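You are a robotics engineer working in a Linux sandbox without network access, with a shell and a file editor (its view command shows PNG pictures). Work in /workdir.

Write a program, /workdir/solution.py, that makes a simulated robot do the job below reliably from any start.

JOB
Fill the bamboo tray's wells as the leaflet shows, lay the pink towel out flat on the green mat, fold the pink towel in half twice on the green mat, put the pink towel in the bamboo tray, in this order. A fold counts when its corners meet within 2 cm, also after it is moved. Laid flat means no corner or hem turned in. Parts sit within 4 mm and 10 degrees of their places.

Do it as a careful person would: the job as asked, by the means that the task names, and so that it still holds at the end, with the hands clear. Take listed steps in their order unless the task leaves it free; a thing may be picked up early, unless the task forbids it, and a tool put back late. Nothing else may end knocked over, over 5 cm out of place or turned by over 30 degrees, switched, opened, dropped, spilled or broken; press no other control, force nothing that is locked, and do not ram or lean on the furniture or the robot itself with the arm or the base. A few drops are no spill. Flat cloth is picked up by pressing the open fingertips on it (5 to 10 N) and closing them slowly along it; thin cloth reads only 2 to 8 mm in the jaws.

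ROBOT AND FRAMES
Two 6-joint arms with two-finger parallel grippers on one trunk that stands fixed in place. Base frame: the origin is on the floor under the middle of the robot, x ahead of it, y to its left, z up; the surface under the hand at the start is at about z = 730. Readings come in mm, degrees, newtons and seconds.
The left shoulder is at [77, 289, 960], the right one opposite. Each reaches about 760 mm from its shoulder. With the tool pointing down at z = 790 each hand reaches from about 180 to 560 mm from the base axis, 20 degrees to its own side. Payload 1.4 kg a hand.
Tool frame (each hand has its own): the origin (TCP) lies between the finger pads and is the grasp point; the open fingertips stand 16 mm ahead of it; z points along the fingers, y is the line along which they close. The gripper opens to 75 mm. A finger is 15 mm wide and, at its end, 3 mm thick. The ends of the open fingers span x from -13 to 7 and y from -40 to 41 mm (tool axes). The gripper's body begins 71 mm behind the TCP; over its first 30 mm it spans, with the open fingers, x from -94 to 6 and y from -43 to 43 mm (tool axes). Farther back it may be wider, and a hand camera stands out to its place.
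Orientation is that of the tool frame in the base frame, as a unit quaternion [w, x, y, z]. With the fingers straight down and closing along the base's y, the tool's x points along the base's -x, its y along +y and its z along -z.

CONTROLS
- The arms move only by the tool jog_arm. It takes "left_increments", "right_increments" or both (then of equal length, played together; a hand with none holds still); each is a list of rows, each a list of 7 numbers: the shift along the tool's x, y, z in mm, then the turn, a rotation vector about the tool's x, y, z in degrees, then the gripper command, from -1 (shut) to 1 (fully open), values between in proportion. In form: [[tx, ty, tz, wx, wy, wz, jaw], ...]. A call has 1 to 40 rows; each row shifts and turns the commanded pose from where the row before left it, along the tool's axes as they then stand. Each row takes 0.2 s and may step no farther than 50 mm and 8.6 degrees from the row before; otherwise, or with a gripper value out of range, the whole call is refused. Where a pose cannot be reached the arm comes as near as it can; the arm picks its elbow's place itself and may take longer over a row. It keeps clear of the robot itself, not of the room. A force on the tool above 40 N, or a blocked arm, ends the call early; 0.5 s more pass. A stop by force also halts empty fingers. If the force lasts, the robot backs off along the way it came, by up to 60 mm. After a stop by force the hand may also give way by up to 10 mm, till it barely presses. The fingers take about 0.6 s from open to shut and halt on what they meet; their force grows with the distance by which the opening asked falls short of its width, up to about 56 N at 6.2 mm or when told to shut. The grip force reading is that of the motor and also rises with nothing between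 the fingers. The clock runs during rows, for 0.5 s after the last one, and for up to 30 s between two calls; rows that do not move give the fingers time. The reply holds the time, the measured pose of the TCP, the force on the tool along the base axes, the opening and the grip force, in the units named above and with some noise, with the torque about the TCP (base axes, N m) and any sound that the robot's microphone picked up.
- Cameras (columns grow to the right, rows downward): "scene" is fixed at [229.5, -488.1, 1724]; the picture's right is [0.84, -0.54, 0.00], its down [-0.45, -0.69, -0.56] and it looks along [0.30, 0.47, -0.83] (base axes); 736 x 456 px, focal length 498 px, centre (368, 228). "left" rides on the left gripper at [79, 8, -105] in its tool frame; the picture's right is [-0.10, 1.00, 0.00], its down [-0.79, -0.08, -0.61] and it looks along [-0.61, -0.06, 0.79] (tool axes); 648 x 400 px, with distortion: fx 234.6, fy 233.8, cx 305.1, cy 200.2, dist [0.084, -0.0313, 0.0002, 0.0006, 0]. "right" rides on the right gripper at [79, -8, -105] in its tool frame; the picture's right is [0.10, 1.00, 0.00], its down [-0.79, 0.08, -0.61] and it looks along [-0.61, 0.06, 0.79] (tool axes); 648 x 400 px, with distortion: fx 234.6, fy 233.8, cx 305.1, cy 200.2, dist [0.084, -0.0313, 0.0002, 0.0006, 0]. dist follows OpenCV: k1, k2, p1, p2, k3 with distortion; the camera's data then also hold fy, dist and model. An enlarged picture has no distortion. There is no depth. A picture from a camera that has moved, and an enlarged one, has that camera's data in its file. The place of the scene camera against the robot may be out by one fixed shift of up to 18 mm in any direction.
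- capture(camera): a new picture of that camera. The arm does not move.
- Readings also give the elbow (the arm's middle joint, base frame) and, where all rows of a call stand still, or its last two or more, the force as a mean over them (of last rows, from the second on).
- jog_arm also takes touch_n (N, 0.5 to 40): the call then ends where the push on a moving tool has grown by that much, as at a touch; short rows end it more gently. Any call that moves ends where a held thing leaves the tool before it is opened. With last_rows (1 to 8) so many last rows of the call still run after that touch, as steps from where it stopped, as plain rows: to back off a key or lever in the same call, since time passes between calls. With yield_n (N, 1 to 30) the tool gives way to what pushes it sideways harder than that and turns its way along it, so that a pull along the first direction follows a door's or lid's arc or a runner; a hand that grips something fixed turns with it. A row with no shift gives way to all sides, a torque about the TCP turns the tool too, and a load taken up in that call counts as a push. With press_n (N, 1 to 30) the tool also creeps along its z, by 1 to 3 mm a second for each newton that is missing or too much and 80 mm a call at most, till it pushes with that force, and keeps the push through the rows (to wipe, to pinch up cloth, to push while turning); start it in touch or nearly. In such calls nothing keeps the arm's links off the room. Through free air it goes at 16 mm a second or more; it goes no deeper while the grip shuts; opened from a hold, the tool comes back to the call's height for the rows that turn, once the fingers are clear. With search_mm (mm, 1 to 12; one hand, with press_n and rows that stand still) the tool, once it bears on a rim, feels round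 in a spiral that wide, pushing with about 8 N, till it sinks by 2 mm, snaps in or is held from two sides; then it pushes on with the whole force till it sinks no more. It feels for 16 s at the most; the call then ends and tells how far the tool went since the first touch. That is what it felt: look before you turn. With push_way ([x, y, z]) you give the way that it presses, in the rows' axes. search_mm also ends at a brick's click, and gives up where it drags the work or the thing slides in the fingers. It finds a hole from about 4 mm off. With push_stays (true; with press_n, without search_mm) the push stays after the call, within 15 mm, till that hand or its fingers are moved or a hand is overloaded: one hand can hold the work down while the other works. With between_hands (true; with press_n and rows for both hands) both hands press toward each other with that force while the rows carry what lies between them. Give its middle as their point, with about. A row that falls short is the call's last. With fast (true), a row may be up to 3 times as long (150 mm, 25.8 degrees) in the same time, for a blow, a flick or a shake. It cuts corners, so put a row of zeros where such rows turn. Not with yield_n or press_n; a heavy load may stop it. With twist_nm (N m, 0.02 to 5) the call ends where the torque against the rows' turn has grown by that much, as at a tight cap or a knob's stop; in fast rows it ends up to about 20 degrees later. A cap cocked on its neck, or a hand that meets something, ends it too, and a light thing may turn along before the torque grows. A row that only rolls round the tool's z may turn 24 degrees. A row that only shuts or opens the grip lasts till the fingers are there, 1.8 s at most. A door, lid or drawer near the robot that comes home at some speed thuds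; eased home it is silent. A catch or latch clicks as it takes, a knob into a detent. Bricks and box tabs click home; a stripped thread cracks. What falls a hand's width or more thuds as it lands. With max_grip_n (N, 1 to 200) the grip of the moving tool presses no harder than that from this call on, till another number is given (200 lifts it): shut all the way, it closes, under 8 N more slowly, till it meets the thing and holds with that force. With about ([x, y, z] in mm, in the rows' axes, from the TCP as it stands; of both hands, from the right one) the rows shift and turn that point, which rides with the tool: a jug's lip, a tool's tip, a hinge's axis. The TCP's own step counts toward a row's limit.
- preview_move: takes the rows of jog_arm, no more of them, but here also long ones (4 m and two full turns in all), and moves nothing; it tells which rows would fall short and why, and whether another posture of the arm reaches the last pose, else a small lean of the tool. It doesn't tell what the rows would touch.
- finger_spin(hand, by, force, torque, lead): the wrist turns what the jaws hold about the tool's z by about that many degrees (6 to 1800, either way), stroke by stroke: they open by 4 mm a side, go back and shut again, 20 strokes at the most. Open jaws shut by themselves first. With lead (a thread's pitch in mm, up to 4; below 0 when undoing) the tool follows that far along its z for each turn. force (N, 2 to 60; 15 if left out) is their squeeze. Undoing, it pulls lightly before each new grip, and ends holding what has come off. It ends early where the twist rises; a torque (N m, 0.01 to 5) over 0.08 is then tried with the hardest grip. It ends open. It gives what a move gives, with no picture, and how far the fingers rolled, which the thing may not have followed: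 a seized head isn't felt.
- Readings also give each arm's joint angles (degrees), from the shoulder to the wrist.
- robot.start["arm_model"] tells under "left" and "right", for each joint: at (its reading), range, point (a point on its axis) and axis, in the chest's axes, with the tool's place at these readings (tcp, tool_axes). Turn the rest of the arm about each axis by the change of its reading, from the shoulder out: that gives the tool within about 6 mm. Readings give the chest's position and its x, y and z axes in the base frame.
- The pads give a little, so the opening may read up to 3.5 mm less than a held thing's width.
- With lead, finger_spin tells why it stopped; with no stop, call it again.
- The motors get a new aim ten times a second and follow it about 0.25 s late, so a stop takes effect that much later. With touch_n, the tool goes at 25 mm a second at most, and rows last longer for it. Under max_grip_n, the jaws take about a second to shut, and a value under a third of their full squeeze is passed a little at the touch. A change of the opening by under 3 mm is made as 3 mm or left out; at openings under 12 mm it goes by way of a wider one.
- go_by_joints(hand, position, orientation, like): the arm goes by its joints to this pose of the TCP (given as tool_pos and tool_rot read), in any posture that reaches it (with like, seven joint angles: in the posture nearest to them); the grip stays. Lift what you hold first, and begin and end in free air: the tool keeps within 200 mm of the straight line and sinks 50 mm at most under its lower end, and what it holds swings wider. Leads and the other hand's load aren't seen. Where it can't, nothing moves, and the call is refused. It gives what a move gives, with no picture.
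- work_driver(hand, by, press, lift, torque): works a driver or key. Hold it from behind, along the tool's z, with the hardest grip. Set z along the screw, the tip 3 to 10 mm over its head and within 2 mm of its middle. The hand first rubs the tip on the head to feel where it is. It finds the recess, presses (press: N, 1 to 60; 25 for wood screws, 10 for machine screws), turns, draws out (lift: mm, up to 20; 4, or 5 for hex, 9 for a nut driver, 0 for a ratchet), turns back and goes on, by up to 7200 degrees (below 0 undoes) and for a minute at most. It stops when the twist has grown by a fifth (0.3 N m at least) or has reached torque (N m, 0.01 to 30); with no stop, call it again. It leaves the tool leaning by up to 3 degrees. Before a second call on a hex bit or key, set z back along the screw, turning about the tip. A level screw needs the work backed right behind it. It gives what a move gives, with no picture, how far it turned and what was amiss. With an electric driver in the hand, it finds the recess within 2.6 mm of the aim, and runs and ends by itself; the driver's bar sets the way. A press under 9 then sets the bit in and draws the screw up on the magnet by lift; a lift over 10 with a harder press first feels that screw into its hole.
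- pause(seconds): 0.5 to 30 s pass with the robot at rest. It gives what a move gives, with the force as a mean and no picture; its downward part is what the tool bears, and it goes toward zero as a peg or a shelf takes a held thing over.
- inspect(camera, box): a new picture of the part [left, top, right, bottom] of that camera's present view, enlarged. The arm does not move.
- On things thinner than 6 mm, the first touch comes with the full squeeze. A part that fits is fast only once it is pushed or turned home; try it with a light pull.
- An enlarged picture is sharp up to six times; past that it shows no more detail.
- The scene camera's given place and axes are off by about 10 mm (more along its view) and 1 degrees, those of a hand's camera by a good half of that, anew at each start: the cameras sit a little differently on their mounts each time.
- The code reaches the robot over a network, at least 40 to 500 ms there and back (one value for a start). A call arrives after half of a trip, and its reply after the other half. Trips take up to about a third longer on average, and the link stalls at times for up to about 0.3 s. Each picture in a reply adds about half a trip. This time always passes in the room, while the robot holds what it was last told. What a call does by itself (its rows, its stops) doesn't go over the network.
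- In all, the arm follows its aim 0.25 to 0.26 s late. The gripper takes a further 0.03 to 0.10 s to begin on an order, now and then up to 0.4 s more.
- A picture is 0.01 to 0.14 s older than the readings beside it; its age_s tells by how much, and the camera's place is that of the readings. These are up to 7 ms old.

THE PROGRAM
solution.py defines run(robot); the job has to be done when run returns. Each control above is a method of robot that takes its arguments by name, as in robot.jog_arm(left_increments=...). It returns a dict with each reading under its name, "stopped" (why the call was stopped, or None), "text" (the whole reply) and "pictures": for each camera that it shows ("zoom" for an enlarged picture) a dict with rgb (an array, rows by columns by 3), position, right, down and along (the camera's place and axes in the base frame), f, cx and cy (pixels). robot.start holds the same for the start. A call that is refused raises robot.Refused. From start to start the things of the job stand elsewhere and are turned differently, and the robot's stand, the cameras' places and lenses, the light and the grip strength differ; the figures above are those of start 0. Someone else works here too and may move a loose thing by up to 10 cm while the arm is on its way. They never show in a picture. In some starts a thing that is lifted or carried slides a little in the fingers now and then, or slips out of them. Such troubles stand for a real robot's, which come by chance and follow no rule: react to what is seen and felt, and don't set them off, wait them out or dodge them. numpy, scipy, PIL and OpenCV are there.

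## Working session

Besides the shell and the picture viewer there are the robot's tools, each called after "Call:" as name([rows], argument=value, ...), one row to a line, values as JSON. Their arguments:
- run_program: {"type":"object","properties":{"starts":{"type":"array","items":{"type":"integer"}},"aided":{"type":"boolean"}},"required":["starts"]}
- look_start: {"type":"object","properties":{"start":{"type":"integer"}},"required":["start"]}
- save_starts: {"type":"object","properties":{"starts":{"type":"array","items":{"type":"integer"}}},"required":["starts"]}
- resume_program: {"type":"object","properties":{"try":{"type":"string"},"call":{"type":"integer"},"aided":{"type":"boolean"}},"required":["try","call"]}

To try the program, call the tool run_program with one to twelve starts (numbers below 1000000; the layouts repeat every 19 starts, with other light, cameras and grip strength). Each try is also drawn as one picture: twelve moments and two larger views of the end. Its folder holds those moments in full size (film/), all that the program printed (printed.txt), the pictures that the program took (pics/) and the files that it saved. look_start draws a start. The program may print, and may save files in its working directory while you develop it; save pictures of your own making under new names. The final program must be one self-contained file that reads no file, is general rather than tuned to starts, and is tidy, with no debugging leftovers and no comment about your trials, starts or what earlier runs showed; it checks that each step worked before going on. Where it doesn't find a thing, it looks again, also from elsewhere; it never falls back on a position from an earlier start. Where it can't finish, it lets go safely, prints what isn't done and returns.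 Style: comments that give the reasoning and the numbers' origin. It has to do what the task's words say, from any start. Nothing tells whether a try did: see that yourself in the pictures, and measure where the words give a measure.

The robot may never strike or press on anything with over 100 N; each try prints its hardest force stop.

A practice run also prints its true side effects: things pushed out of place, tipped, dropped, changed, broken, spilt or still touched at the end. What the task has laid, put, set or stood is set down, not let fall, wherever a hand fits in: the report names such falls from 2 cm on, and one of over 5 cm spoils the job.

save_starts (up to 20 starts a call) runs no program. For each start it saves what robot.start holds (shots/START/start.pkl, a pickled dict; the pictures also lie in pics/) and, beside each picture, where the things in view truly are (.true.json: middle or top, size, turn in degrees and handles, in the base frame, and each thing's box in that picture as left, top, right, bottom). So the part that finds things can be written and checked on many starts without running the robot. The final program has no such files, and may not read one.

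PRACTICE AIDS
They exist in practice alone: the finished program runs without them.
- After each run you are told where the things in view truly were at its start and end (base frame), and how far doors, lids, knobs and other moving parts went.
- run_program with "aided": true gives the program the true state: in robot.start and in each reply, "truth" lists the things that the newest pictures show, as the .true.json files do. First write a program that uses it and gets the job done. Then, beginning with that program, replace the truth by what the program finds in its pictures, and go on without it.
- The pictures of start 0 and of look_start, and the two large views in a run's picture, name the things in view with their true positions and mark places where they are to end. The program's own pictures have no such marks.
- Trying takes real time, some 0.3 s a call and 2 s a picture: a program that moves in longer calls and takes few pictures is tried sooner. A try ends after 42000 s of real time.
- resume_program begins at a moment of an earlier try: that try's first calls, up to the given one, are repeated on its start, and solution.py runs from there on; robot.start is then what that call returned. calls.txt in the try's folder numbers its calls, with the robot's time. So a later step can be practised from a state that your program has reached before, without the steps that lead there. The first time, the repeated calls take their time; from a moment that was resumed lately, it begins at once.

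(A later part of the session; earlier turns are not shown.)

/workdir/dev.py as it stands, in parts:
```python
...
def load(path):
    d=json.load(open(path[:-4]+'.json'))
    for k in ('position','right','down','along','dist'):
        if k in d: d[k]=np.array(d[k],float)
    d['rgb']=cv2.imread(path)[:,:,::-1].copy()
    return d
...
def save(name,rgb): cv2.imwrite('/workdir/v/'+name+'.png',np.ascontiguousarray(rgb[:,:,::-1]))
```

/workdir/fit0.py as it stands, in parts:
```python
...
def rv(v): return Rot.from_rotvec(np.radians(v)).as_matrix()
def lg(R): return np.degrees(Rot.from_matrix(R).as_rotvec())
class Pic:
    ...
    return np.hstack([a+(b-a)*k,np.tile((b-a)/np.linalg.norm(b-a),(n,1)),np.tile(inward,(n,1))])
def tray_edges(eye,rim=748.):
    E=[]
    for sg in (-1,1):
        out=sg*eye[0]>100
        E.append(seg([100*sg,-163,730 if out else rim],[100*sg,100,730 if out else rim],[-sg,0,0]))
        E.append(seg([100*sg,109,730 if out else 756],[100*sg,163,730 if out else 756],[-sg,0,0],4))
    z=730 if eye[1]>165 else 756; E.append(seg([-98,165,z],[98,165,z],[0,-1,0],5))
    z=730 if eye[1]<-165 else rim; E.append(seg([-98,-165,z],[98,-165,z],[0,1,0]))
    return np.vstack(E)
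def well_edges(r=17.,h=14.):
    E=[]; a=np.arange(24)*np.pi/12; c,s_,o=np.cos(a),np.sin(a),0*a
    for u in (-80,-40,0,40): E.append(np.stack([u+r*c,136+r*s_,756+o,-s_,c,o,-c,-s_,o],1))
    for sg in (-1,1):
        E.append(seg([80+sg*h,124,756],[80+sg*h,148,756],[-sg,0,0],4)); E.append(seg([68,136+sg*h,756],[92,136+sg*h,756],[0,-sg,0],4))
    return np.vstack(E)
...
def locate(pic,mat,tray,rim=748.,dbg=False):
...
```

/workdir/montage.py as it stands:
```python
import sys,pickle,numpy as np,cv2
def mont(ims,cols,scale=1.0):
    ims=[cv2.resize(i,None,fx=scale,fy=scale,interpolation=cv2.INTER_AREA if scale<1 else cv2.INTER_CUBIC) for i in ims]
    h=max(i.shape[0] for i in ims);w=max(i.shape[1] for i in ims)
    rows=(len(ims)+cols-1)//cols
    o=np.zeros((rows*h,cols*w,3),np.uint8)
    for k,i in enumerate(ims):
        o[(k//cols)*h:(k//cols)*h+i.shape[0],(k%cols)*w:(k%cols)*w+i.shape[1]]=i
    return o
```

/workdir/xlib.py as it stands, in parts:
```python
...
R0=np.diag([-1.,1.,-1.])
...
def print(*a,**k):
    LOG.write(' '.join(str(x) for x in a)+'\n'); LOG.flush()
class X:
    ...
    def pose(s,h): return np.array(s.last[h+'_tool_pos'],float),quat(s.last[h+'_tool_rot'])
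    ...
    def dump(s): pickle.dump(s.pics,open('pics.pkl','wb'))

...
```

View /workdir/v/a.png

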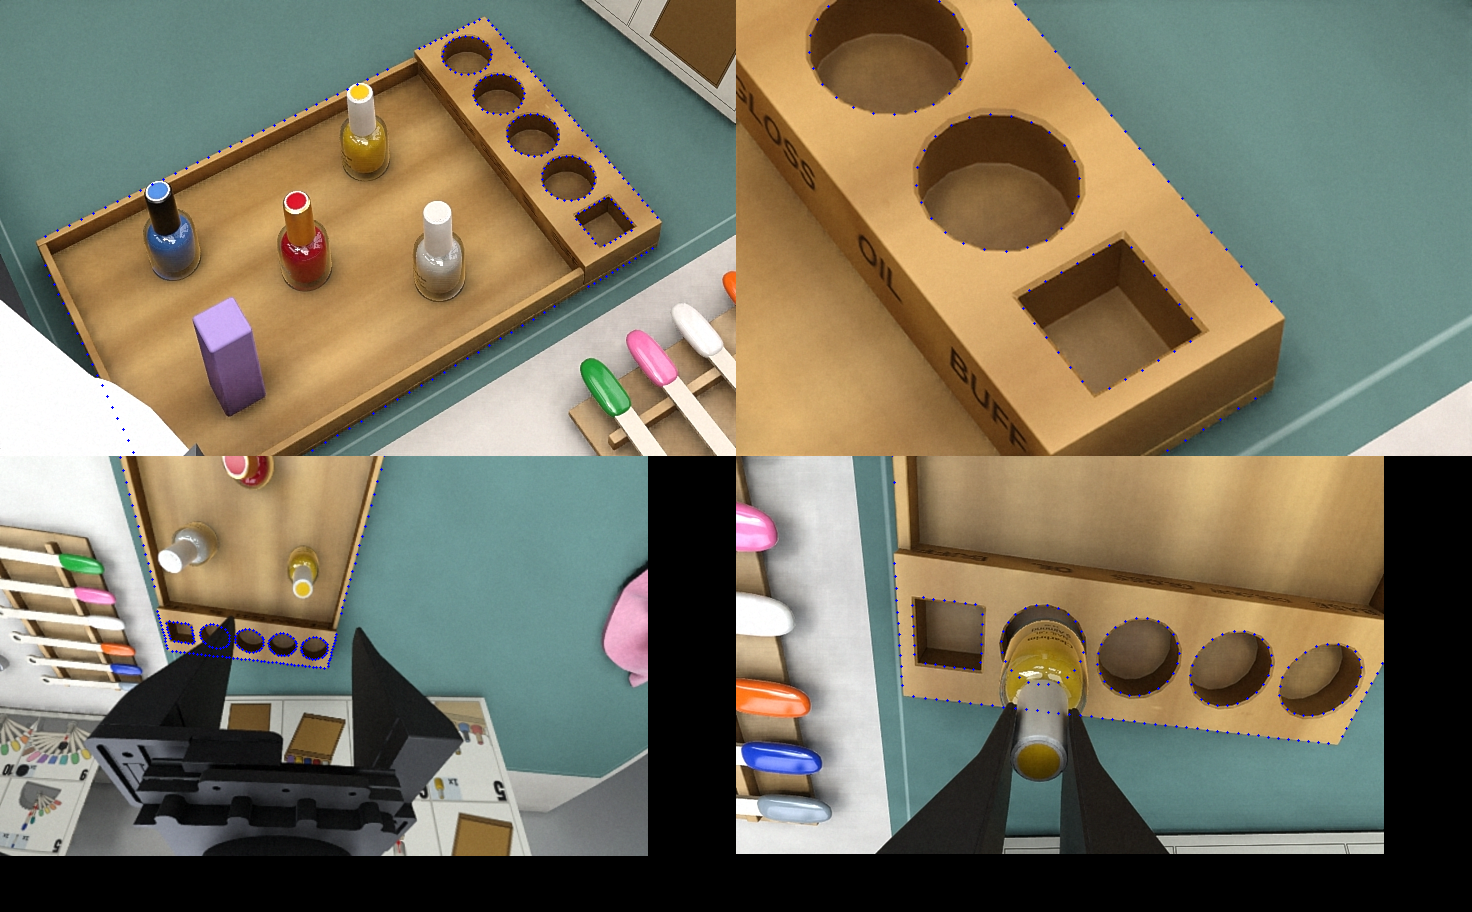

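```bash
cd /workdir
sed -i 's/rim=748\./rim=749./g; s/for u in (-80,-40,0,40)/for u in (-77.5,-37.5,2.5,42.5)/; s/r=17.,h=14\./r=16.8,h=13.5/; s/\[80+sg/[80.7+sg/g; s/\[68,136/[69,136/; s/756/755.5/g' fit0.py
cat > t4.py <<'E'
from dev import *
from fit0 import *
def quat(q): return Rot.from_quat([q[1],q[2],q[3],q[0]]).as_matrix()
J=[0,1,3,4,5,6]
def fk(m,q):
    R=np.eye(3);t=np.zeros(3);ax=[];pt=[]
    for j,a in zip(J,q):
        w=np.array(m['axis'][j]);w/=np.linalg.norm(w);p=np.array(m['point'][j])+[0,0,960]
        ax.append(R@w);pt.append(R@p+t)
        Rj=rv(w*(a-m['at'][j])); t=t+R@(p-Rj@p);R=R@Rj
    return R@(np.array(m['tcp'])+[0,0,960])+t,R@np.array(m['tool_axes']).T,np.array(ax),np.array(pt)
ALL={}
for run,s,mat,tray in (('003_start0',0,(560,65,90),(450,-255,-90)),('003_start4',4,(510,15,90),(424.6,-244.4,-174.9))):
    PP=pickle.load(open(f'runs/{run}/pics.pkl','rb')); am=pickle.load(open(f'shots/{s}/start.pkl','rb'))['arm_model']
    for cam in ('right','left'):
        pics=[]
        for c in PP:
            if c['cam']!=cam: continue
            p=Pic(c); p.c0=c; p.R0,p.t0=p.R.copy(),p.t.copy(); pics.append(p); p.x=locate(p,mat,tray)[0]
        med=np.median([p.x for p in pics],0); D=[]
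        for p in pics:
            if abs(p.x-med).max()>15: p.R,p.t=p.R0@rv(med[3:]),p.t0+med[:3]
            x,sd,r,*_=locate(p,mat,tray)
            if np.mean(abs(r)<.7)<.8 or sd[:3].max()>2: continue
            rd=p.c0['read']; q=np.array(rd[cam+'_joint angles'])[J]; tp,tR,ax,pt=fk(am[cam],q)
            D.append(dict(q=q,tp=np.array(rd[cam+'_tool_pos']),tR=quat(rd[cam+'_tool_rot']),R0=p.R0,t0=p.t0,R=p.R,t=p.t,ax=ax,pt=pt,F=rd[cam+'_ft_force'],fkerr=tp-rd[cam+'_tool_pos']))
        ALL[run,cam]=D
        print(run,cam,len(D),'fkerr',np.abs([d['fkerr'] for d in D]).max(0).round(1),'mount',np.mean([d['tR'].T@(d['t0']-d['tp']) for d in D],0).round(1),np.std([d['tR'].T@(d['t0']-d['tp']) for d in D],0).round(2))
pickle.dump(ALL,open('poses.pkl','wb'))
E
python3 t4.py
cat > t5.py <<'E'
from fit0 import *
import pickle
ALL=pickle.load(open('poses.pkl','rb'))
np.set_printoptions(suppress=True,linewidth=170,precision=2)
for key,D in ALL.items():
  for mode in (0,1):
    A=[];b=[]
    for d in D:
        rows=[]
        cols=[np.r_[np.cross(w,d['t0']-p)*np.pi/180,w] for w,p in zip(d['ax'],d['pt'])]
        for k in range(3): cols.append(np.r_[d['R0'][:,k],0,0,0])
        for k in range(3): cols.append(np.r_[0,0,0,d['R0'][:,k]])
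        if mode:
            ms=[(d['pt'][2],1.2),(d['pt'][3],1.2),((d['pt'][4]+d['tp'])/2,1.2)]
            for j in (1,2,3,4):
                tau=sum(np.cross(c-d['pt'][j],[0,0,-m*9.81])@d['ax'][j]/1000 for c,m in ms[min(j-1,2):])
                cols.append(cols[j]*tau)
        A.append(np.array(cols).T); b.append(np.r_[d['t']-d['t0'],lg(d['R']@d['R0'].T)])
    A=np.array(A);b=np.array(b);W=np.array([1,1,1,4,4,4.])
    pri=np.r_[[2]*6,[6]*3,[.6]*3,[.5]*4][:A.shape[2]]
    x=np.linalg.lstsq(np.vstack([(A*W[:,None]).reshape(-1,A.shape[2]),np.diag(1/pri)]),np.r_[(b*W).ravel(),0*pri],rcond=None)[0]
    r=b-A@x
    print(key,mode,'dq',x[:6],'mount',x[6:12],x[12:],'\n     rms',r.std(0))
    if mode and key[1]=='right' and key[0].endswith('0'): print(r[:12])
E
python3 t5.py
```

```text
003_start0 right 23 fkerr [0.4 0.7 0.3] mount [  78.6   -7.8 -104.8] [1.07 2.04 1.21]
003_start0 left 8 fkerr [0.3 0.6 0.3] mount [  79.4    7.6 -104.9] [1.73 0.85 1.77]
003_start4 right 23 fkerr [0.4 0.5 0.4] mount [  77.1   -7.3 -103. ] [0.56 1.35 0.58]
003_start4 left 9 fkerr [0.6 0.5 0.5] mount [  79.3    8.2 -104.7] [1.06 0.6  1.26]
('003_start0', 'right') 0 dq [ 0.67 -0.34  1.11 -1.05  1.51 -0.24] mount [ 0.1   6.02 11.75  0.01 -0.36 -0.38] [] 
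     rms [1.18 1.04 1.46 0.2  0.22 0.11]
('003_start0', 'right') 1 dq [ 0.66 -0.44  0.27 -0.96  1.56 -0.25] mount [ 0.26  5.53 12.27  0.03 -0.31 -0.34] [0.01 0.12 0.34 0.02] 
     rms [1.12 1.03 1.45 0.21 0.22 0.11]
[[-0.88  0.48 -0.35 -0.27 -0.27 -0.07]
 [-1.12  0.54  0.01 -0.27 -0.24 -0.06]
 [-1.2   0.88 -1.04 -0.35 -0.11  0.02]
 [-0.88 -0.44 -0.53  0.24 -0.16  0.18]
 [ 1.57  0.58 -0.92 -0.11 -0.13 -0.08]
 [-1.07 -1.02 -0.9  -0.1  -0.32 -0.  ]
 [-1.58 -1.92 -0.62  0.12 -0.06 -0.08]
 [-1.07  0.61 -1.84 -0.18 -0.01 -0.01]
 [-0.89 -0.13 -0.69  0.13  0.27 -0.01]
 [ 3.54  1.03  4.98 -0.38  0.53 -0.06]
 [-0.91  0.24 -0.39  0.04 -0.08  0.07]
 [-0.03  0.75 -0.25 -0.15 -0.21 -0.12]]
('003_start0', 'left') 0 dq [ 0.49 -0.7   0.22 -0.4   0.27 -3.86] mount [ 1.9  -3.04  0.2  -0.4   0.19  0.87] [] 
     rms [1.9  1.26 2.02 0.22 0.23 0.25]
('003_start0', 'left') 1 dq [ 0.45 -1.74 -0.13 -0.38  0.16 -3.89] mount [ 2.02 -3.5   1.58 -0.24  0.24  0.91] [0.06 0.08 0.2  0.07] 
     rms [1.83 1.31 1.97 0.21 0.22 0.24]
('003_start4', 'right') 0 dq [-1.28 -0.46  1.06 -0.34 -2.49  0.14] mount [ -2.01   2.81 -16.63   0.33  -0.08   0.01] [] 
     rms [1.26 1.85 1.31 0.36 0.17 0.23]
('003_start4', 'right') 1 dq [-1.26 -0.65  1.96 -0.27 -2.49  0.15] mount [ -2.11   2.56 -16.32   0.36  -0.08   0.02] [ 0.02 -0.16  0.1   0.16] 
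     rms [1.29 1.85 1.29 0.35 0.17 0.23]
('003_start4', 'left') 0 dq [-0.39  1.85  0.93  0.82  2.76  3.2 ] mount [ 2.79 13.43 -2.91 -0.54  0.92  0.28] [] 
     rms [2.49 0.97 4.38 0.56 0.58 0.13]
('003_start4', 'left') 1 dq [-0.46 -1.4  -0.95  0.87  2.58  3.17] mount [ 3.41 12.14  0.7  -0.02  0.92  0.25] [ 0.19  0.38 -0.44  0.85] 
     rms [2.47 0.87 4.2  0.5  0.45 0.13]
```

```bash
cd /workdir
cat > p1_base.py <<'E'
import math

import cv2
import numpy as np
from scipy import ndimage

# ---------------------------------------------------------------------------------------------
# Geometry. Millimetres, degrees and newtons; base frame unless a name says otherwise.
# ---------------------------------------------------------------------------------------------

HANDS = ("left", "right")
X, Y, Z = np.eye(3)
MAT_Z = 730.0  # the table's height, from the job's text
TIP_AHEAD = 16.0  # the fingertips stand this far ahead of the TCP, from the job's text


class Trouble(Exception):
    """A step that cannot be finished; the text says why."""


def vec(*numbers):
    return np.array(numbers, float)


def length(v):
    return np.linalg.norm(v, axis=-1)


def unit(v):
    return v / (length(v)[..., None] + 1e-9)


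def at_height(point, z):
    return vec(point[0], point[1], z)


def bearing(v):
    return math.degrees(math.atan2(v[1], v[0]))


def toward(angle):
    return vec(math.cos(math.radians(angle)), math.sin(math.radians(angle)), 0)


def wrap(angle, period=360.0):
    return (angle + period / 2) % period - period / 2


def ramp(x, zero, one):
    """0 at `zero`, 1 at `one`, linear between and flat outside."""
    return np.clip((x - zero) / (one - zero), 0, 1)


def turn(rotation_vector):
    return cv2.Rodrigues(np.radians(np.asarray(rotation_vector, float)))[0]


def turn_vector(rotation):
    """Inverse of turn(), for turns of less than half a circle."""
    axis = (rotation - rotation.T)[[2, 0, 1], [1, 2, 0]] / 2
    return unit(axis) * math.degrees(math.atan2(length(axis), (np.trace(rotation) - 1) / 2))


def from_quaternion(q):
    angle = 2 * math.atan2(length(vec(*q[1:])), q[0])
    return turn(unit(vec(*q[1:])) * math.degrees(angle))


def attitude(heading, pitch=0.0, roll=0.0):
    """Tool axes with the fingers down and the hand's camera looking toward `heading`; then the
    fingertips are swung forward by `pitch` and toward the tool's +y by `roll`."""
    return turn(Z * heading) @ turn(Y * -pitch) @ turn(X * roll) @ np.diag([-1.0, 1.0, -1.0])


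def leaning(rotation, way, angle):
    """`rotation` with the fingertips swung by `angle` toward the level direction `way`."""
    return turn(np.cross(unit(at_height(way, 0)), Z) * angle) @ rotation


def to_base(pose, points):
    """Points given in a flat frame (x, y, yaw) on the table, in the base frame."""
    return np.asarray(points, float) @ turn(Z * pose[2]).T + at_height(pose, 0)


def from_base(pose, points):
    return (np.asarray(points, float) - at_height(pose, 0)) @ turn(Z * pose[2])


# ---------------------------------------------------------------------------------------------
# The arms. The links are the distances between the joint points of robot.start["arm_model"].
# ---------------------------------------------------------------------------------------------

ARM_BASE = {"left": vec(60, 300, 960), "right": vec(60, -300, 960)}
SHOULDER_OUT, UPPER_ARM, FOREARM, WRIST_LINK = 20.0, 264.0, vec(-60, 0, 245), 74.0
WRIST_TO_TCP = vec(44, 0, 166.2)
CAMERA_AT = {"left": vec(79, 8, -105), "right": vec(79, -8, -105)}
# The joints' ranges less a few degrees for the calibration offsets. The elbow is straight at 14
# degrees and is kept well short of that, where the arm would be weak along its length.
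JOINT_LOW = vec(-135, -80, 26, -85, -80, -113)
JOINT_HIGH = vec(135, 110, 160, 85, 80, 113)


def forward(hand, q):
    """The TCP's place and axes at these joint angles."""
    axes = turn(Z * q[0])
    place = ARM_BASE[hand] + axes[:, 0] * SHOULDER_OUT
    for angle, link in zip(q[1:4], (Z * UPPER_ARM, FOREARM, Z * WRIST_LINK)):
        axes = axes @ turn(Y * angle)
        place = place + axes @ link
    axes = axes @ turn(X * q[4]) @ turn(Z * q[5])
    return place + axes @ WRIST_TO_TCP, axes


def inverse(hand, place, axes):
    """Joint angles for a pose, elbow up; a pose too far away gives a straight elbow."""
    wrist = place - axes @ WRIST_TO_TCP - ARM_BASE[hand]
    yaw = bearing(wrist)
    m = turn(Z * -yaw) @ axes
    pitch = math.atan2(m[0, 2], m[2, 2]) % (2 * math.pi)
    out = math.hypot(wrist[0], wrist[1]) - SHOULDER_OUT - WRIST_LINK * math.sin(pitch)
    up = wrist[2] - WRIST_LINK * math.cos(pitch)
    forearm = math.hypot(FOREARM[0], FOREARM[2])
    bend = math.acos(max(-1, min(1, (out**2 + up**2 - UPPER_ARM**2 - forearm**2)
                                 / (2 * UPPER_ARM * forearm))))
    shoulder = math.atan2(out, up) - math.atan2(forearm * math.sin(bend),
                                                UPPER_ARM + forearm * math.cos(bend))
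    elbow = bend - math.atan2(FOREARM[0], FOREARM[2])
    side, roll = math.asin(max(-1, min(1, -m[1, 2]))), math.atan2(m[1, 0], m[1, 1])
    return vec(yaw, *np.degrees([shoulder, elbow, pitch - shoulder - elbow, side, roll]))


def joint_room(q):
    """Degrees to the nearest joint limit; below zero the pose is out of reach."""
    return float(np.minimum(q - JOINT_LOW, JOINT_HIGH - q).min())
E
cat > t6.py <<'E'
from p1_base import *
import re,pickle
np.set_printoptions(suppress=True,linewidth=170,precision=2)
for run in ('003_start0','003_start4'):
    PP=pickle.load(open(f'runs/{run}/pics.pkl','rb')); E=[];M={}
    for c in PP[1:]:
        h=c['cam']; rd=c['read']; p,R=np.array(rd[h+'_tool_pos']),from_quaternion(rd[h+'_tool_rot']); q=inverse(h,p,R); j=np.array(rd[h+'_joint angles'])[[0,1,3,4,5,6]]
        assert length(forward(h,q)[0]-p)<1e-3
        E.append(np.r_[q[1:4]-j[1:4],abs(q[[0,5]])-abs(j[[0,5]]),abs(q[4])-abs(j[4]-90)])
    print(np.mean(E,0),np.std(E,0))
    prev=None; rows=[]
    for l in open(f'runs/{run}/printed.txt'):
        m=re.match(r'.* right pos=\[(.*?)\] err=\[(.*?)\] rot=\[(.*?)\] F=.*q=\[(.*?)\]',l)
        if not m: continue
        p,e,r=[np.array(m[i].split(),float) for i in (1,2,3)]; j=np.array(m[4].split(','),float)[[0,1,3,4,5,6]]
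        for s4 in (1,-1):
          for s5 in (1,-1):
            q=j*[1,1,1,1,s4,s5]-[0,0,0,0,90*s4,0]
            if length(forward('right',q)[0]-p)<1.5: qq=q
        q=qq; R=forward('right',q)[1]; qc=inverse('right',forward('right',q)[0]-e,turn(-r)@R)
        if prev is not None: rows.append(np.r_[qc-prev,qc-q])
        prev=qc
    rows=np.array(rows)
    for j in range(6):
        big=abs(rows[:,j])>5; sm=(abs(rows[:,j])>1)&~big
        f=lambda m:(rows[m,6+j]*np.sign(rows[m,j]))
        print(j,'big',f(big).mean().round(2),f(big).std().round(2),'small',f(sm).round(1))
E
python3 t6.py; python3 -c "
from dev import *
ims=[]
for s in (0,1,2,3,5,7):
    d=pickle.load(open(f'shots/{s}/start.pkl','rb'))
    ims.append(d['pictures']['left']['rgb'][130:260,190:430])
P=pickle.load(open('runs/006_start13/pics.pkl','rb'))
save('a',mont([cv2.resize(i,None,fx=1.7,fy=1.7,interpolation=cv2.INTER_CUBIC) for i in ims],3))
"
```

```text
[-0.01  0.04 -0.03  0.01  0.01 -0.  ] [0.07 0.11 0.09 0.04 0.05 0.05]
0 big 0.09 0.07 small [ 0.2  0.   0.2 -0.   0.1  0.1  0.2 -0. ]
1 big 0.34 0.18 small [ 0.4  0.3  0.3  0.4 -0.   0.3  0.3  0.3 -0. ]
2 big 0.28 0.3 small [ 0.5  0.   0.4 -0.   0.1  0.1  0.2 -0.2  0.5  0.   0.3  0.1  0.3 -0.   0.3]
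3 big 0.95 0.55 small [1.  0.7 0.7 0.4 0.4 0.1 0.8 1.1 0.7 1.1 0.5 1.  0.5]
4 big 0.72 0.28 small [-0.2  0.6  0.7  0.6  0.4  0.9]
5 big 1.4 0.43 small [0.8 0.6 0.9 0.8 0.6 0.9 0.7 0.9 0.7]
[-0.01  0.05 -0.05 -0.01  0.01 -0.01] [0.07 0.09 0.08 0.04 0.05 0.06]
0 big 0.07 0.16 small [ 0.1  0.1  0.   0.1  0.1 -0.  -0.1  0.  -0. ]
1 big 0.24 0.28 small [ 0.4  0.4 -0.3 -0.1  0.   0.6 -0.  -0.3]
2 big 0.11 0.4 small [ 0.6 -0.1  0.6  0.2  0.5  0.4  0.6 -0.1  0.3  0.2  0.1  0.3  0.1  0.4 -0.5]
3 big 0.87 0.58 small [-1.2  1.   0.9  0.6  0.4  0.4  1.1  1.1  0.7  1.1  0.8  1.   1.   1.  -0.5]
4 big 0.73 0.38 small [-0.2  0.7  1.2  0.6  0.4  0.8]
5 big 1.24 0.46 small [0.7 0.5 0.7 0.5 0.9 0.6 0.6 0.7 0.4 0.5]
```

View /workdir/v/a.png

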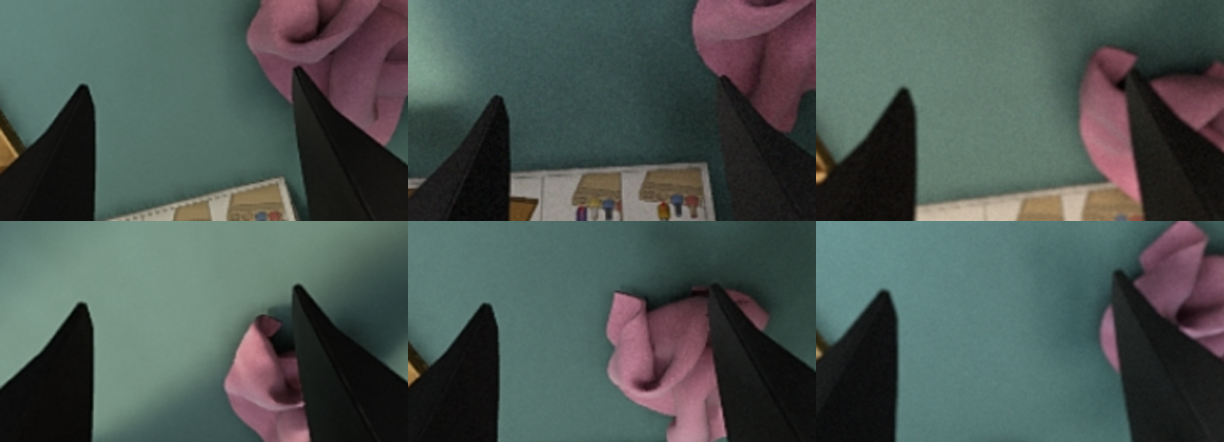

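```bash
cd /workdir; cat > t7.py <<'E'
from dev import *
from p1_base import *
np.set_printoptions(suppress=True,linewidth=170,precision=2)
def tips(rgb):
    g=cv2.resize(rgb[110:260,170:450],None,fx=4,fy=4,interpolation=cv2.INTER_CUBIC).astype(np.float32).max(-1)
    g=cv2.GaussianBlur(g,(0,0),1.5)
    out=[]
    for side in (0,1):
        h=g[:,side*560:(side+1)*560]
        lvl=np.percentile(h[-100:],15); m=h<lvl+22
        lab,n=ndimage.label(m); k=np.bincount(lab[-5][lab[-5]>0]).argmax(); ys,xs=np.nonzero(lab==k); y0=ys.min(); x0=int(xs[ys<y0+6].mean())
        if y0<25: return None
        bg=np.median(h[y0-22:y0-12,max(0,x0-10):x0+10]); fg=h[y0+20,x0]
        if bg<fg+45: return None
        m=h<(bg+fg)/2; lab,n=ndimage.label(m[y0-20:y0+40,x0-30:x0+30]); ys,xs=np.nonzero(lab==lab[40,30]); y=ys.min()
        out.append([170+(side*560+x0-30+xs[ys<y+5].mean()+.5)/4-.5,110+(y0-20+y)/4-.5])
    return np.array(out)
res={}
for h in HANDS:
    A=[]
    for s in range(39):
        d=pickle.load(open(f'shots/{s}/start.pkl','rb')); c=d['pictures'][h]
        try: t=tips(c['rgb'])
        except Exception as e: t=None
        if t is None: continue
        K=np.array([[c['f'],0,c['cx']],[0,c['fy'],c['cy']],[0,0,1]]); n=cv2.undistortPoints(t[:,None],K,np.array(c['dist']))[:,0]
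        R=from_quaternion(d[h+'_tool_rot']); Rc=R.T@np.stack([c['right'],c['down'],c['along']],1); r=np.c_[n,[1,1]]@Rc.T
        sol=np.linalg.lstsq(np.stack([-r[0],r[1]],1),vec(0,78,0),rcond=None)
        mid=(r[0]*sol[0][0]+r[1]*sol[0][1])/2
        if sol[1][0]>9: continue
        A.append(mid+CAMERA_AT[h]); res[h,s]=(A[-1],Rc)
    A=np.array(A); print(h,len(A),A.mean(0),A.std(0),np.median(A,0)); print(Rc.round(4))
ba={('right',0):[0.1,6.02,11.75],('left',0):[1.9,-3.04,.2],('right',4):[-2.01,2.81,-16.63],('left',4):[2.79,13.43,-2.91]}
for k,m in ba.items():
    if k in res: print(k,res[k][0],res[k][0]+res[k][1]@m)
E
python3 t7.py
```

```text
left 26 [ 8.28 -0.53 11.35] [6.28 3.02 7.42] [ 9.03 -1.07 12.4 ]
[[-0.1  -0.79 -0.61]
 [ 1.   -0.08 -0.06]
 [ 0.   -0.61  0.79]]
right 39 [ 6.95 -1.27 13.99] [5.93 3.72 6.18] [ 6.74 -1.35 14.01]
[[ 0.1  -0.79 -0.61]
 [ 1.    0.08  0.06]
 [ 0.   -0.61  0.79]]
('right', 0) [17.85 -0.81  4.88] [ 5.96  0.45 10.49]
('left', 0) [ 4.14 -2.21 19.39] [ 6.23 -0.1  21.41]
('right', 4) [-1.93  1.33 24.84] [ 5.82 -1.42  9.98]
('left', 4) [12.35 -2.81 11.65] [ 3.28 -0.88  1.13]
```

```bash
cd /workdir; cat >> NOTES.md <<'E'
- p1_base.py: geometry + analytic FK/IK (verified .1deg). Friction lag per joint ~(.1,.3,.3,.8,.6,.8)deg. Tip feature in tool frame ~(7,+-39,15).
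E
cat > p2_see.py <<'E'


# ---------------------------------------------------------------------------------------------
# Pictures and colours
# ---------------------------------------------------------------------------------------------

class Picture:
    """A picture, with the best known place and axes (right, down, along) of its camera."""

    def __init__(self, data, hand=None):
        self.rgb = cv2.GaussianBlur(np.asarray(data["rgb"], np.float32), (0, 0), 0.6)
        self.focal = vec(data["f"], data.get("fy", data["f"]))
        self.centre = vec(data["cx"], data["cy"])
        self.dist = data.get("dist")
        u, _, vt = np.linalg.svd(np.stack([data["right"], data["down"], data["along"]], 1))
        self.place, self.axes = vec(*data["position"]), u @ vt
        self.hand = hand
        self.size = vec(self.rgb.shape[1], self.rgb.shape[0])

    def project(self, points):
        """Pixels of the points; what is behind or far beside the camera lands off the picture."""
        local = (points - self.place) @ self.axes
        xy = local[..., :2] / np.maximum(local[..., 2:], 1e-3)
        if self.dist is not None:
            k1, k2 = self.dist[:2]
            r2 = np.minimum((xy**2).sum(-1, keepdims=True), 2.9)  # the polynomial folds beyond
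            xy = xy * (1 + k1 * r2 + k2 * r2**2)
        return np.clip(xy * self.focal + self.centre, -1e4, 1e4)

    def rays(self, pixels):
        xy = seen = (np.asarray(pixels, float) - self.centre) / self.focal
        if self.dist is not None:
            k1, k2 = self.dist[:2]
            for _ in range(8):
                r2 = np.minimum((xy**2).sum(-1, keepdims=True), 2.9)
                xy = seen / (1 + k1 * r2 + k2 * r2**2)
        return unit(xy @ self.axes[:, :2].T + self.axes[:, 2])

    def on_level(self, pixels, z):
        """Where the pixels' rays meet the height z."""
        rays = self.rays(pixels)
        return self.place + rays * (z - self.place[2]) / np.minimum(rays[..., 2:], -1e-3)

    def holds(self, pixels, margin=2):
        return ((pixels > margin) & (pixels < self.size - 1 - margin)).all(-1)

    def sample(self, pixels):
        """Colours at an array of pixels (two leading axes); black off the picture."""
        pixels = pixels.astype(np.float32)
        return cv2.remap(self.rgb, pixels[..., 0], pixels[..., 1], cv2.INTER_LINEAR)

    def colours(self, points):
        return self.sample(self.project(points))


def chroma(rgb):
    """ln(R/G), ln(B/G) and brightness. The ratios hardly change with the light: about
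    (-0.3, -0.07) on the mat, (0.25, -0.5) on bamboo, (0.4, 0.13) on the towel and (0, -0.06) on
    the table, each give or take 0.08. The 6 added tames the grain in dark places."""
    rgb = rgb + 6
    return np.log(rgb[..., 0] / rgb[..., 1]), np.log(rgb[..., 2] / rgb[..., 1]), rgb.max(-1)


def is_mat(rgb):
    red, blue, light = chroma(rgb)
    return ramp(red, -0.07, -0.16) * ramp(blue, 0.25, 0.12) * ramp(light, 22, 40)


def is_wood(rgb):
    red, blue, light = chroma(rgb)
    return ramp(red, 0.03, 0.12) * ramp(blue, -0.2, -0.32) * ramp(light, 18, 32)


def is_pale(rgb):
    red, blue, light = chroma(rgb)
    return ramp(abs(red), 0.16, 0.1) * ramp(abs(blue + 0.07), 0.25, 0.17) * ramp(light, 60, 95)


def is_pink(rgb):
    red, blue, light = chroma(rgb)
    return (ramp(red, 0.08, 0.18) * ramp(blue, -0.14, -0.05) * ramp(red - blue, -0.08, 0.02)
            * ramp(light, 22, 36))


def gain(brighter, darker):
    return brighter.sum(-1) / (darker.sum(-1) + 1)


def mat_border(inside, outside):
    return is_mat(inside) * is_pale(outside) * ramp(gain(outside, inside), 1.05, 1.25)


def tray_border(inside, outside):
    return is_wood(inside) * np.maximum(is_mat(outside), is_pale(outside))


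def well_border(inside, outside):
    return (is_wood(outside) * ramp(gain(outside, inside), 1.12, 1.4)
            * ramp(chroma(inside)[1], -0.05, -0.2))


def find_borders(picture, pixels, normals, reach, border):
    """Searches along each outward normal, `reach` pixels either way, for the sharpest step whose
    two sides suit `border`. Gives which were found and how far out, to a part of a pixel."""
    steps = np.arange(-math.ceil(reach.max()) - 4, math.ceil(reach.max()) + 4.1, 0.5)
    line = picture.sample(pixels[:, None] + normals[:, None] * steps[None, :, None])
    inside, outside = (line[:, 2:-14] + line[:, 4:-12]) / 2, (line[:, 14:-2] + line[:, 12:-4]) / 2
    steps = steps[8:-8]
    suits = border(inside, outside) * (abs(steps) <= reach[:, None])
    slope = ((line[:, 9:-7] - line[:, 7:-9]) * unit(outside - inside)).sum(-1)
    score = suits * np.maximum(slope, 0) * (1 - 0.3 * abs(steps) / reach[:, None])
    best, rows = np.clip(score.argmax(1), 1, len(steps) - 2), np.arange(len(pixels))
    before, peak, after = (slope[rows, best + k] for k in (-1, 0, 1))
    shift = np.clip(0.5 * (before - after) / np.minimum(before - 2 * peak + after, -1e-6), -1, 1)
    return (suits[rows, best] > 0.4) & (score[rows, best] > 0), steps[best] + 0.5 * shift


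def outline_normals(picture, outline):
    """Pixels and outward unit normals of outline rows (point, tangent, inward direction)."""
    pixels = picture.project(outline[:, 0])
    tangent = picture.project(outline[:, 0] + outline[:, 1]) - pixels
    inward = picture.project(outline[:, 0] + outline[:, 2]) - pixels
    normals = unit(tangent[:, ::-1] * (-1, 1))
    return pixels, normals * np.where((normals * inward).sum(1) > 0, -1, 1)[:, None]


class Plan:
    """A grid on the table. Rows run along x and columns along y."""

    def __init__(self, low, high, cell):
        self.low, self.cell = vec(*low[:2]), cell
        xs, ys = (np.arange(low[k], high[k], cell) for k in (0, 1))
        self.xy = np.stack(np.meshgrid(xs, ys, indexing="ij"), -1)

    def points(self, z):
        return np.concatenate([self.xy, np.full(self.xy.shape[:2] + (1,), z)], -1)

    def view(self, picture, z):
        return picture.colours(self.points(z))

    def share(self, pictures, z, tests):
        """For each colour test, its share of the votes that all the tests get in a cell. The
        robot's own black parts pass no test, so what they hide counts for nothing."""
        views = [self.view(picture, z) for picture in pictures]
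        votes = [sum(test(view) for view in views) for test in tests]
        return [(v / np.maximum(sum(votes), 1)).astype(np.float32) for v in votes]

    def best_placement(self, layers, radius, yaws):
        """The (x, y, yaw) at which a pattern fits best, and its score in square millimetres.
        `layers` pairs a map with a function of (u, v) that weighs it around that place."""
        offsets = np.arange(-(radius // self.cell), radius // self.cell + 1) * self.cell
        dx, dy = np.meshgrid(offsets, offsets, indexing="ij")
        best = (None, -np.inf)
        for yaw in yaws:
            c, s, _ = toward(yaw)
            u, v = c * dx + s * dy, c * dy - s * dx
            score = sum(cv2.filter2D(layer, -1, weight(u, v).astype(np.float32),
                                     borderType=cv2.BORDER_CONSTANT) for layer, weight in layers)
            cell = np.unravel_index(score.argmax(), score.shape)
            if score[cell] * self.cell**2 > best[1]:
                best = (vec(*self.xy[cell], yaw), score[cell] * self.cell**2)
        return best


def in_box(u, v, half_u, half_v):
    return 1.0 * ((abs(u) <= half_u) & (abs(v) <= half_v))


# ---------------------------------------------------------------------------------------------
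# The mat and the tray, as measured in enlarged pictures. The tray's frame has u along the row of
# wells, from the first to the square one, and v from its middle toward the wells.
# ---------------------------------------------------------------------------------------------

MAT_HALF = (300.0, 440.0)
TRAY_HALF = (100.0, 165.0)
TRAY_FLOOR_Z, TRAY_RIM_Z, RACK_Z = 735.0, 749.0, 755.5  # the rack is the strip with the wells
RACK_FROM_V, WELL_V = 107.0, 136.0
WELL_U = (-77.5, -37.5, 2.5, 42.5, 80.7)
WELL_RADIUS, SQUARE_WELL_HALF = 16.8, 13.5
LEAFLET_HALF = 210.0


def straight(start, end, inward, spacing):
    start, end = vec(*start), vec(*end)
    count = max(2, int(length(end - start) / spacing))
    points = start + (end - start) * (np.arange(count)[:, None] + 0.5) / count
    return np.stack(np.broadcast_arrays(points, unit(end - start), vec(*inward)), 1)


def circle(centre, radius, count):
    out = np.array([toward(a) for a in np.arange(count) * 360 / count])
    return np.stack([centre + radius * out, np.cross(Z, out), -out], 1)


def mat_outline():
    u, v = MAT_HALF
    return np.vstack([straight((s * u, -v, MAT_Z), (s * u, v, MAT_Z), -s * X, 10) for s in (-1, 1)]
                     + [straight((-u, s * v, MAT_Z), (u, s * v, MAT_Z), -s * Y, 10)
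                        for s in (-1, 1)])


def tray_outline(eye):
    """From outside a wall its foot bounds the tray in the picture, from inside its top does."""
    u, v = TRAY_HALF
    parts = []
    for s in (-1, 1):
        rim, rack = (MAT_Z, MAT_Z) if s * eye[0] > u else (TRAY_RIM_Z, RACK_Z)
        parts += [straight((s * u, -v + 2, rim), (s * u, RACK_FROM_V - 12, rim), -s * X, 8),
                  straight((s * u, RACK_FROM_V + 2, rack), (s * u, v - 2, rack), -s * X, 5)]
        z = MAT_Z if s * eye[1] > v else RACK_Z if s > 0 else TRAY_RIM_Z
        parts.append(straight((2 - u, s * v, z), (u - 2, s * v, z), -s * Y, 6))
    return np.vstack(parts)


def wells_outline():
    parts = [circle(vec(u, WELL_V, RACK_Z), WELL_RADIUS, 20) for u in WELL_U[:4]]
    centre, half = vec(WELL_U[4], WELL_V, RACK_Z), SQUARE_WELL_HALF
    for out, along in ((X, Y), (-X, Y), (Y, X), (-Y, X)):
        middle = centre + half * out
        parts.append(straight(middle - 11 * along, middle + 11 * along, -out, 4))
    return np.vstack(parts)


def placed(outline, pose):
    moved = outline @ turn(Z * pose[2]).T
    moved[:, 0, :2] += pose[:2]
    return moved


TABLE = Plan((60, -800), (1000, 800), 5)  # all that the arms could reach, and the mat beyond it


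def find_mat(pictures):
    """The rectangle that holds all the green and as little bare table as may be."""
    mat, pale, _, _ = TABLE.share(pictures, MAT_Z, (is_mat, is_pale, is_wood, is_pink))
    pose, _ = TABLE.best_placement([(mat - 0.3 * pale, lambda u, v: in_box(u, v, *MAT_HALF))],
                                   550, range(-20, 21, 2))
    seen = (mat * in_box(*from_base(pose, TABLE.points(0))[..., :2].transpose(2, 0, 1), *MAT_HALF))
    return pose if seen.sum() * TABLE.cell**2 > 0.3 * 4 * np.prod(MAT_HALF) else None


def find_tray(pictures):
    """The tray's rectangle: bamboo within, mat or table around. Which end has the wells is
    left open."""
    mat, pale, wood, _ = TABLE.share(pictures, 742, (is_mat, is_pale, is_wood, is_pink))
    half_u, half_v = TRAY_HALF

    def within(u, v):
        return in_box(u, v, half_u, half_v)

    def around(u, v):
        return in_box(u, v, half_u + 30, half_v + 30) - within(u, v)

    pose, score = TABLE.best_placement(
        [(wood - mat - 0.5 * pale, within), (mat + 0.5 * pale - wood, around)],
        240, range(0, 180, 3))
    return pose if score > 0.45 * 4 * half_u * half_v else None


def find_leaflet(pictures):
    """The foot of the standing leaflet: mat before it, and beyond it (+u) paper instead."""
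    mat, pale, wood, _ = TABLE.share(pictures, MAT_Z, (is_mat, is_pale, is_wood, is_pink))
    green = cv2.morphologyEx(mat, cv2.MORPH_CLOSE, np.ones((3, 3)))
    before_far_edge = ndimage.binary_fill_holes(cv2.dilate(green, np.ones((1, 110))) > 0.5)
    paper = (pale + 0.3 * wood - mat) * before_far_edge
    pose, score = TABLE.best_placement(
        [(green, lambda u, v: in_box(u + 17.5, v, 15, LEAFLET_HALF)),
         (paper.astype(np.float32), lambda u, v: in_box(u - 17.5, v, 15, LEAFLET_HALF))],
        230, range(-40, 41, 2))
    return pose if score > 0.5 * 120 * LEAFLET_HALF else None


def find_fingertips(pictures):
    """Pixels of the two open fingertips in pictures of one and the same part of a hand camera's
    view. The fingers stay put while the room moves, so only they are dark in all of them."""
    light = cv2.GaussianBlur(np.max([p.rgb.max(-1) for p in pictures], 0), (0, 0), 1.0)
    finger = np.percentile(light[-40:], 15)
    labels, _ = ndimage.label(light < finger + 0.45 * (np.median(light[:60]) - finger))
    tips = []
    middle = light.shape[1] // 2
    for columns in (slice(0, middle), slice(middle, None)):
        bottom = labels[-3, columns]
        if not bottom.any():
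            return None
        rows, cols = np.nonzero(labels[:, columns] == np.bincount(bottom[bottom > 0]).argmax())
        tips.append((columns.start + cols[rows < rows.min() + 4].mean(), rows.min() - 0.5))
    return np.array(tips) if min(tip[1] for tip in tips) > 5 else None


# ---------------------------------------------------------------------------------------------
# Calibration. The readings are degrees off and the cameras sit up to 2 cm off their places, so
# one Kalman filter follows these errors together with the mat and the tray. Every picture adds
# the edges it shows.
# ---------------------------------------------------------------------------------------------

class Calibration:
    # Per hand: joint offsets, the camera's shift and turn on its mount, and the joints' play at
    # the latest picture. The spreads are those that fitting many views of the mat gives.
    SPREAD = vec(1, 1, 1, 1.2, 2, 3, 7, 7, 12, 0.6, 0.6, 0.6, 0.1, 0.12, 0.15, 0.25, 0.25, 0.25)
    FIRST = {"left": 0, "right": 18}
    MAT, TRAY = slice(36, 39), slice(39, 42)
    # The corner of an open fingertip that shows uppermost in the hand's camera, in tool axes.
    TIPS = np.array([(7.0, -39.0, 15.0), (7.0, 39.0, 15.0)])

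    def __init__(self, start):
        self.state = np.zeros(42)
        self.cov = np.diag(np.r_[self.SPREAD, self.SPREAD, np.ones(6)] ** 2)
        self.mount = {}
        for hand in HANDS:
            camera = Picture(start["pictures"][hand])
            axes = from_quaternion(start[hand + "_tool_rot"])
            self.mount[hand] = ((camera.place - start[hand + "_tool_pos"]) @ axes,
                                axes.T @ camera.axes)

    @property
    def mat(self):
        return self.state[self.MAT]

    @property
    def tray(self):
        return self.state[self.TRAY]

    def offsets(self, hand, state=None):
        mine = (self.state if state is None else state)[self.FIRST[hand]:]
        return mine[:6] + mine[12:18]

    def camera_in_tool(self, hand, state=None):
        mine = (self.state if state is None else state)[self.FIRST[hand]:]
        place, axes = self.mount[hand]
        return place + axes @ mine[6:9], axes @ turn(mine[9:12])

    def take(self, data, hand):
        """A Picture from a hand's camera, with the joint angles that its stated place implies."""
        picture = Picture(data, hand)
        place, axes = self.mount[hand]
        tool = picture.axes @ axes.T
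        picture.joints = inverse(hand, picture.place - tool @ place, tool)
        self.pose(picture)
        return picture

    def pose(self, picture, state=None):
        """Gives the picture the camera and tool pose that the state implies."""
        picture.tool = forward(picture.hand, picture.joints + self.offsets(picture.hand, state))
        place, axes = self.camera_in_tool(picture.hand, state)
        picture.place = picture.tool[0] + picture.tool[1] @ place
        picture.axes = picture.tool[1] @ axes

    def forget(self, part, spread, value=None):
        """Starts a part of the state afresh, with no ties to the rest."""
        self.cov[part, :] = self.cov[:, part] = 0
        self.cov[part, part] = np.diag(vec(*spread) ** 2)
        if value is not None:
            self.state[part] = value

    def _slopes(self, picture, state, measure):
        """A measure of the picture and its derivatives by the state."""
        first = self.FIRST[picture.hand]
        self.pose(picture, state)
        value = measure(state)
        slopes = np.zeros((len(value), len(state)))
        for k in [*range(first, first + 12), *range(36, 42)]:
            nudged = state.copy()
            nudged[k] += 0.01
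            self.pose(picture, nudged)
            slopes[:, k] = (measure(nudged) - value) / 0.01
        slopes[:, first + 12:first + 18] = slopes[:, first:first + 6]
        self.pose(picture, state)
        return value, slopes

    def fit_fingertips(self, picture, tips):
        """Places the camera on its mount so that the fingertips show where they were seen."""
        def misfit(_):
            return (picture.project(picture.tool[0] + self.TIPS @ picture.tool[1].T) - tips).ravel()

        state, prior = self.state.copy(), np.linalg.inv(self.cov)
        noise = 0.4 * picture.focal[0] / 140  # 0.4 mm at the fingertips' distance
        for _ in range(4):
            value, slopes = self._slopes(picture, state, misfit)
            cov = np.linalg.inv(prior + slopes.T @ slopes / noise**2)
            state -= cov @ (slopes.T @ value / noise**2 + prior @ (state - self.state))
        change = state - self.state
        if change @ prior @ change > 40:
            return False
        self.state, self.cov = state, cov
        return True

    def observe(self, picture):
        """Fits the outlines of the mat, the tray and the wells to the picture, and keeps what
        that teaches if it is plausible. Gives how many points of each outline fitted."""
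        first = self.FIRST[picture.hand]
        self.forget(slice(first + 12, first + 18), self.SPREAD[12:], 0)
        state, cov, prior = self.state.copy(), self.cov, np.linalg.inv(self.cov)
        zoom = picture.focal[0] / 235
        fitted = np.zeros(3, int)
        for widest in (45, 25, 12, 6, 3, 3):
            self.pose(picture, state)
            outlines = [mat_outline(), tray_outline(from_base(state[self.TRAY], picture.place)),
                        wells_outline()]
            kinds = np.repeat(range(3), [len(o) for o in outlines])

            def rows(s):
                return np.vstack([placed(o, s[part]) for o, part
                                  in zip(outlines, (self.MAT, self.TRAY, self.TRAY))])

            pixels, normals = outline_normals(picture, rows(state))
            _, slopes = self._slopes(
                picture, state, lambda s: (picture.project(rows(s)[:, 0]) * normals).sum(1))
            spread = np.sqrt(((slopes @ self.cov) * slopes).sum(1))
            reach = np.clip(3.5 * spread, 3, widest * zoom)
            # The wells look alike, so they wait until the search cannot stray to the next one.
            usable = picture.holds(pixels, 4) & ((kinds < 2) | (widest <= 6))
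            found, shift = np.zeros(len(kinds), bool), np.zeros(len(kinds))
            for kind, border in enumerate((mat_border, tray_border, well_border)):
                some = usable & (kinds == kind)
                if some.any():
                    found[some], shift[some] = find_borders(picture, pixels[some], normals[some],
                                                            reach[some], border)
            slopes, shift, step = slopes[found], shift[found], np.zeros(len(state))
            scale = np.maximum(reach[found] / 6, 0.6 * math.sqrt(zoom))
            for softer in (4, 2, 1, 1):
                # Neighbouring points err together, hence 1.5 pixels a point though each is good
                # to 0.2. Points far off the fit (shadows, things in front) count for little.
                weight = 1 / (1 + ((shift - slopes @ step) / (softer * scale)) ** 2) / (2.2 * zoom)
                cov = np.linalg.inv(prior + slopes.T @ (slopes * weight[:, None]))
                step = cov @ (slopes.T @ (weight * shift) - prior @ (state - self.state))
            state += step
            close = abs(shift - slopes @ step) < 1.0 * math.sqrt(zoom)
            fitted = np.bincount(kinds[found][close], minlength=3)
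        change = state - self.state
        note("observe", picture.hand, fitted, found.sum(), round(change @ prior @ change, 1))  # DEV
        if change @ prior @ change < 60 and fitted.sum() >= 0.7 * found.sum():
            self.state, self.cov = state, (cov + cov.T) / 2
        else:
            fitted[:] = 0
        self.pose(picture)
        return fitted
E
cat > p3_move.py <<'E'


# ---------------------------------------------------------------------------------------------
# Moving. All poses here are true ones; the calibration turns them into the robot's own.
# ---------------------------------------------------------------------------------------------

# How far friction leaves each joint behind its command, measured on moves through free air.
LAG = vec(0.1, 0.3, 0.3, 0.8, 0.6, 0.8)
ROW_SECONDS, ROWS_A_CALL = 0.2, 40
FULL_OPENING = 75.0
# The hand's bulk in tool axes, from the job's text: fingertips, the corners of the gripper's
# body with its rails, the camera, and the wrist's motors.
HAND_POINTS = np.array(
    [(x, y, 16) for x in (-13, 7) for y in (-12, 12)]
    + [(x, y, z) for x in (-94, 6) for y in (-55, 55) for z in (-71, -101)]
    + [(x, y, z) for x in (62, 102) for y in (-28, 28) for z in (-85, -128)]
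    + [(-44 + x, y, -180) for x, y in ((-70, 0), (70, 0), (0, -70), (0, 70))], float)


def eased(count):
    """`count` fractions up to 1 that speed up over the first two rows and slow down over the last
    three, so that the soft joints do not overshoot and what hangs in the hand does not swing."""
    k = np.arange(count)
    speed = np.minimum(1, np.minimum((k + 1) / 2.5, (count - k) / 3.5))
    return np.cumsum(speed) / speed.sum()


class Rig:
    """The robot, with what is known about it and the table."""

    def __init__(self, robot):
        self.robot = robot
        self.calibration = Calibration(robot.start)
        self.leaflet = None
        self.joints, self.width, self.jaw, self.aim = {}, {}, {}, {}
        self._read(robot.start)
        for hand in HANDS:
            self.aim[hand] = self.joints[hand]
            self.jaw[hand] = min(self.width[hand] + 0.5, FULL_OPENING)

    def _read(self, reply):
        self.reply = reply
        for hand in HANDS:
            if hand + "_tool_pos" in reply:
                self.joints[hand] = inverse(hand, vec(*reply[hand + "_tool_pos"]),
                                            from_quaternion(reply[hand + "_tool_rot"]))
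                self.width[hand] = reply[hand + "_width"]

    def pose(self, hand):
        return forward(hand, self.joints[hand] + self.calibration.offsets(hand))

    def joints_for(self, hand, place, axes):
        return inverse(hand, place, axes) - self.calibration.offsets(hand)

    def room(self, hand, place, axes):
        """How freely the hand can take this pose: the least of its joints' room (degrees) and of
        a fifth of its distance (mm) from the leaflet and the robot's trunk. Below zero it can't."""
        points = place + HAND_POINTS @ axes.T
        # The beam that carries the arms ends 135 mm ahead of the base axis and below z = 900.
        gaps = [np.maximum(points[:, 0] - 150, points[:, 2] - 910).min(),
                points[4:, 2].min() - MAT_Z - 8]
        if self.leaflet is not None:
            # It leans back by about 25 degrees and is 265 mm high; 15 mm are kept from it.
            u, v, z = from_base(self.leaflet, points).T
            gaps.append(np.max([0.4 * (z - MAT_Z) - u, abs(v) - LEAFLET_HALF,
                                z - MAT_Z - 265], 0).min() - 15)
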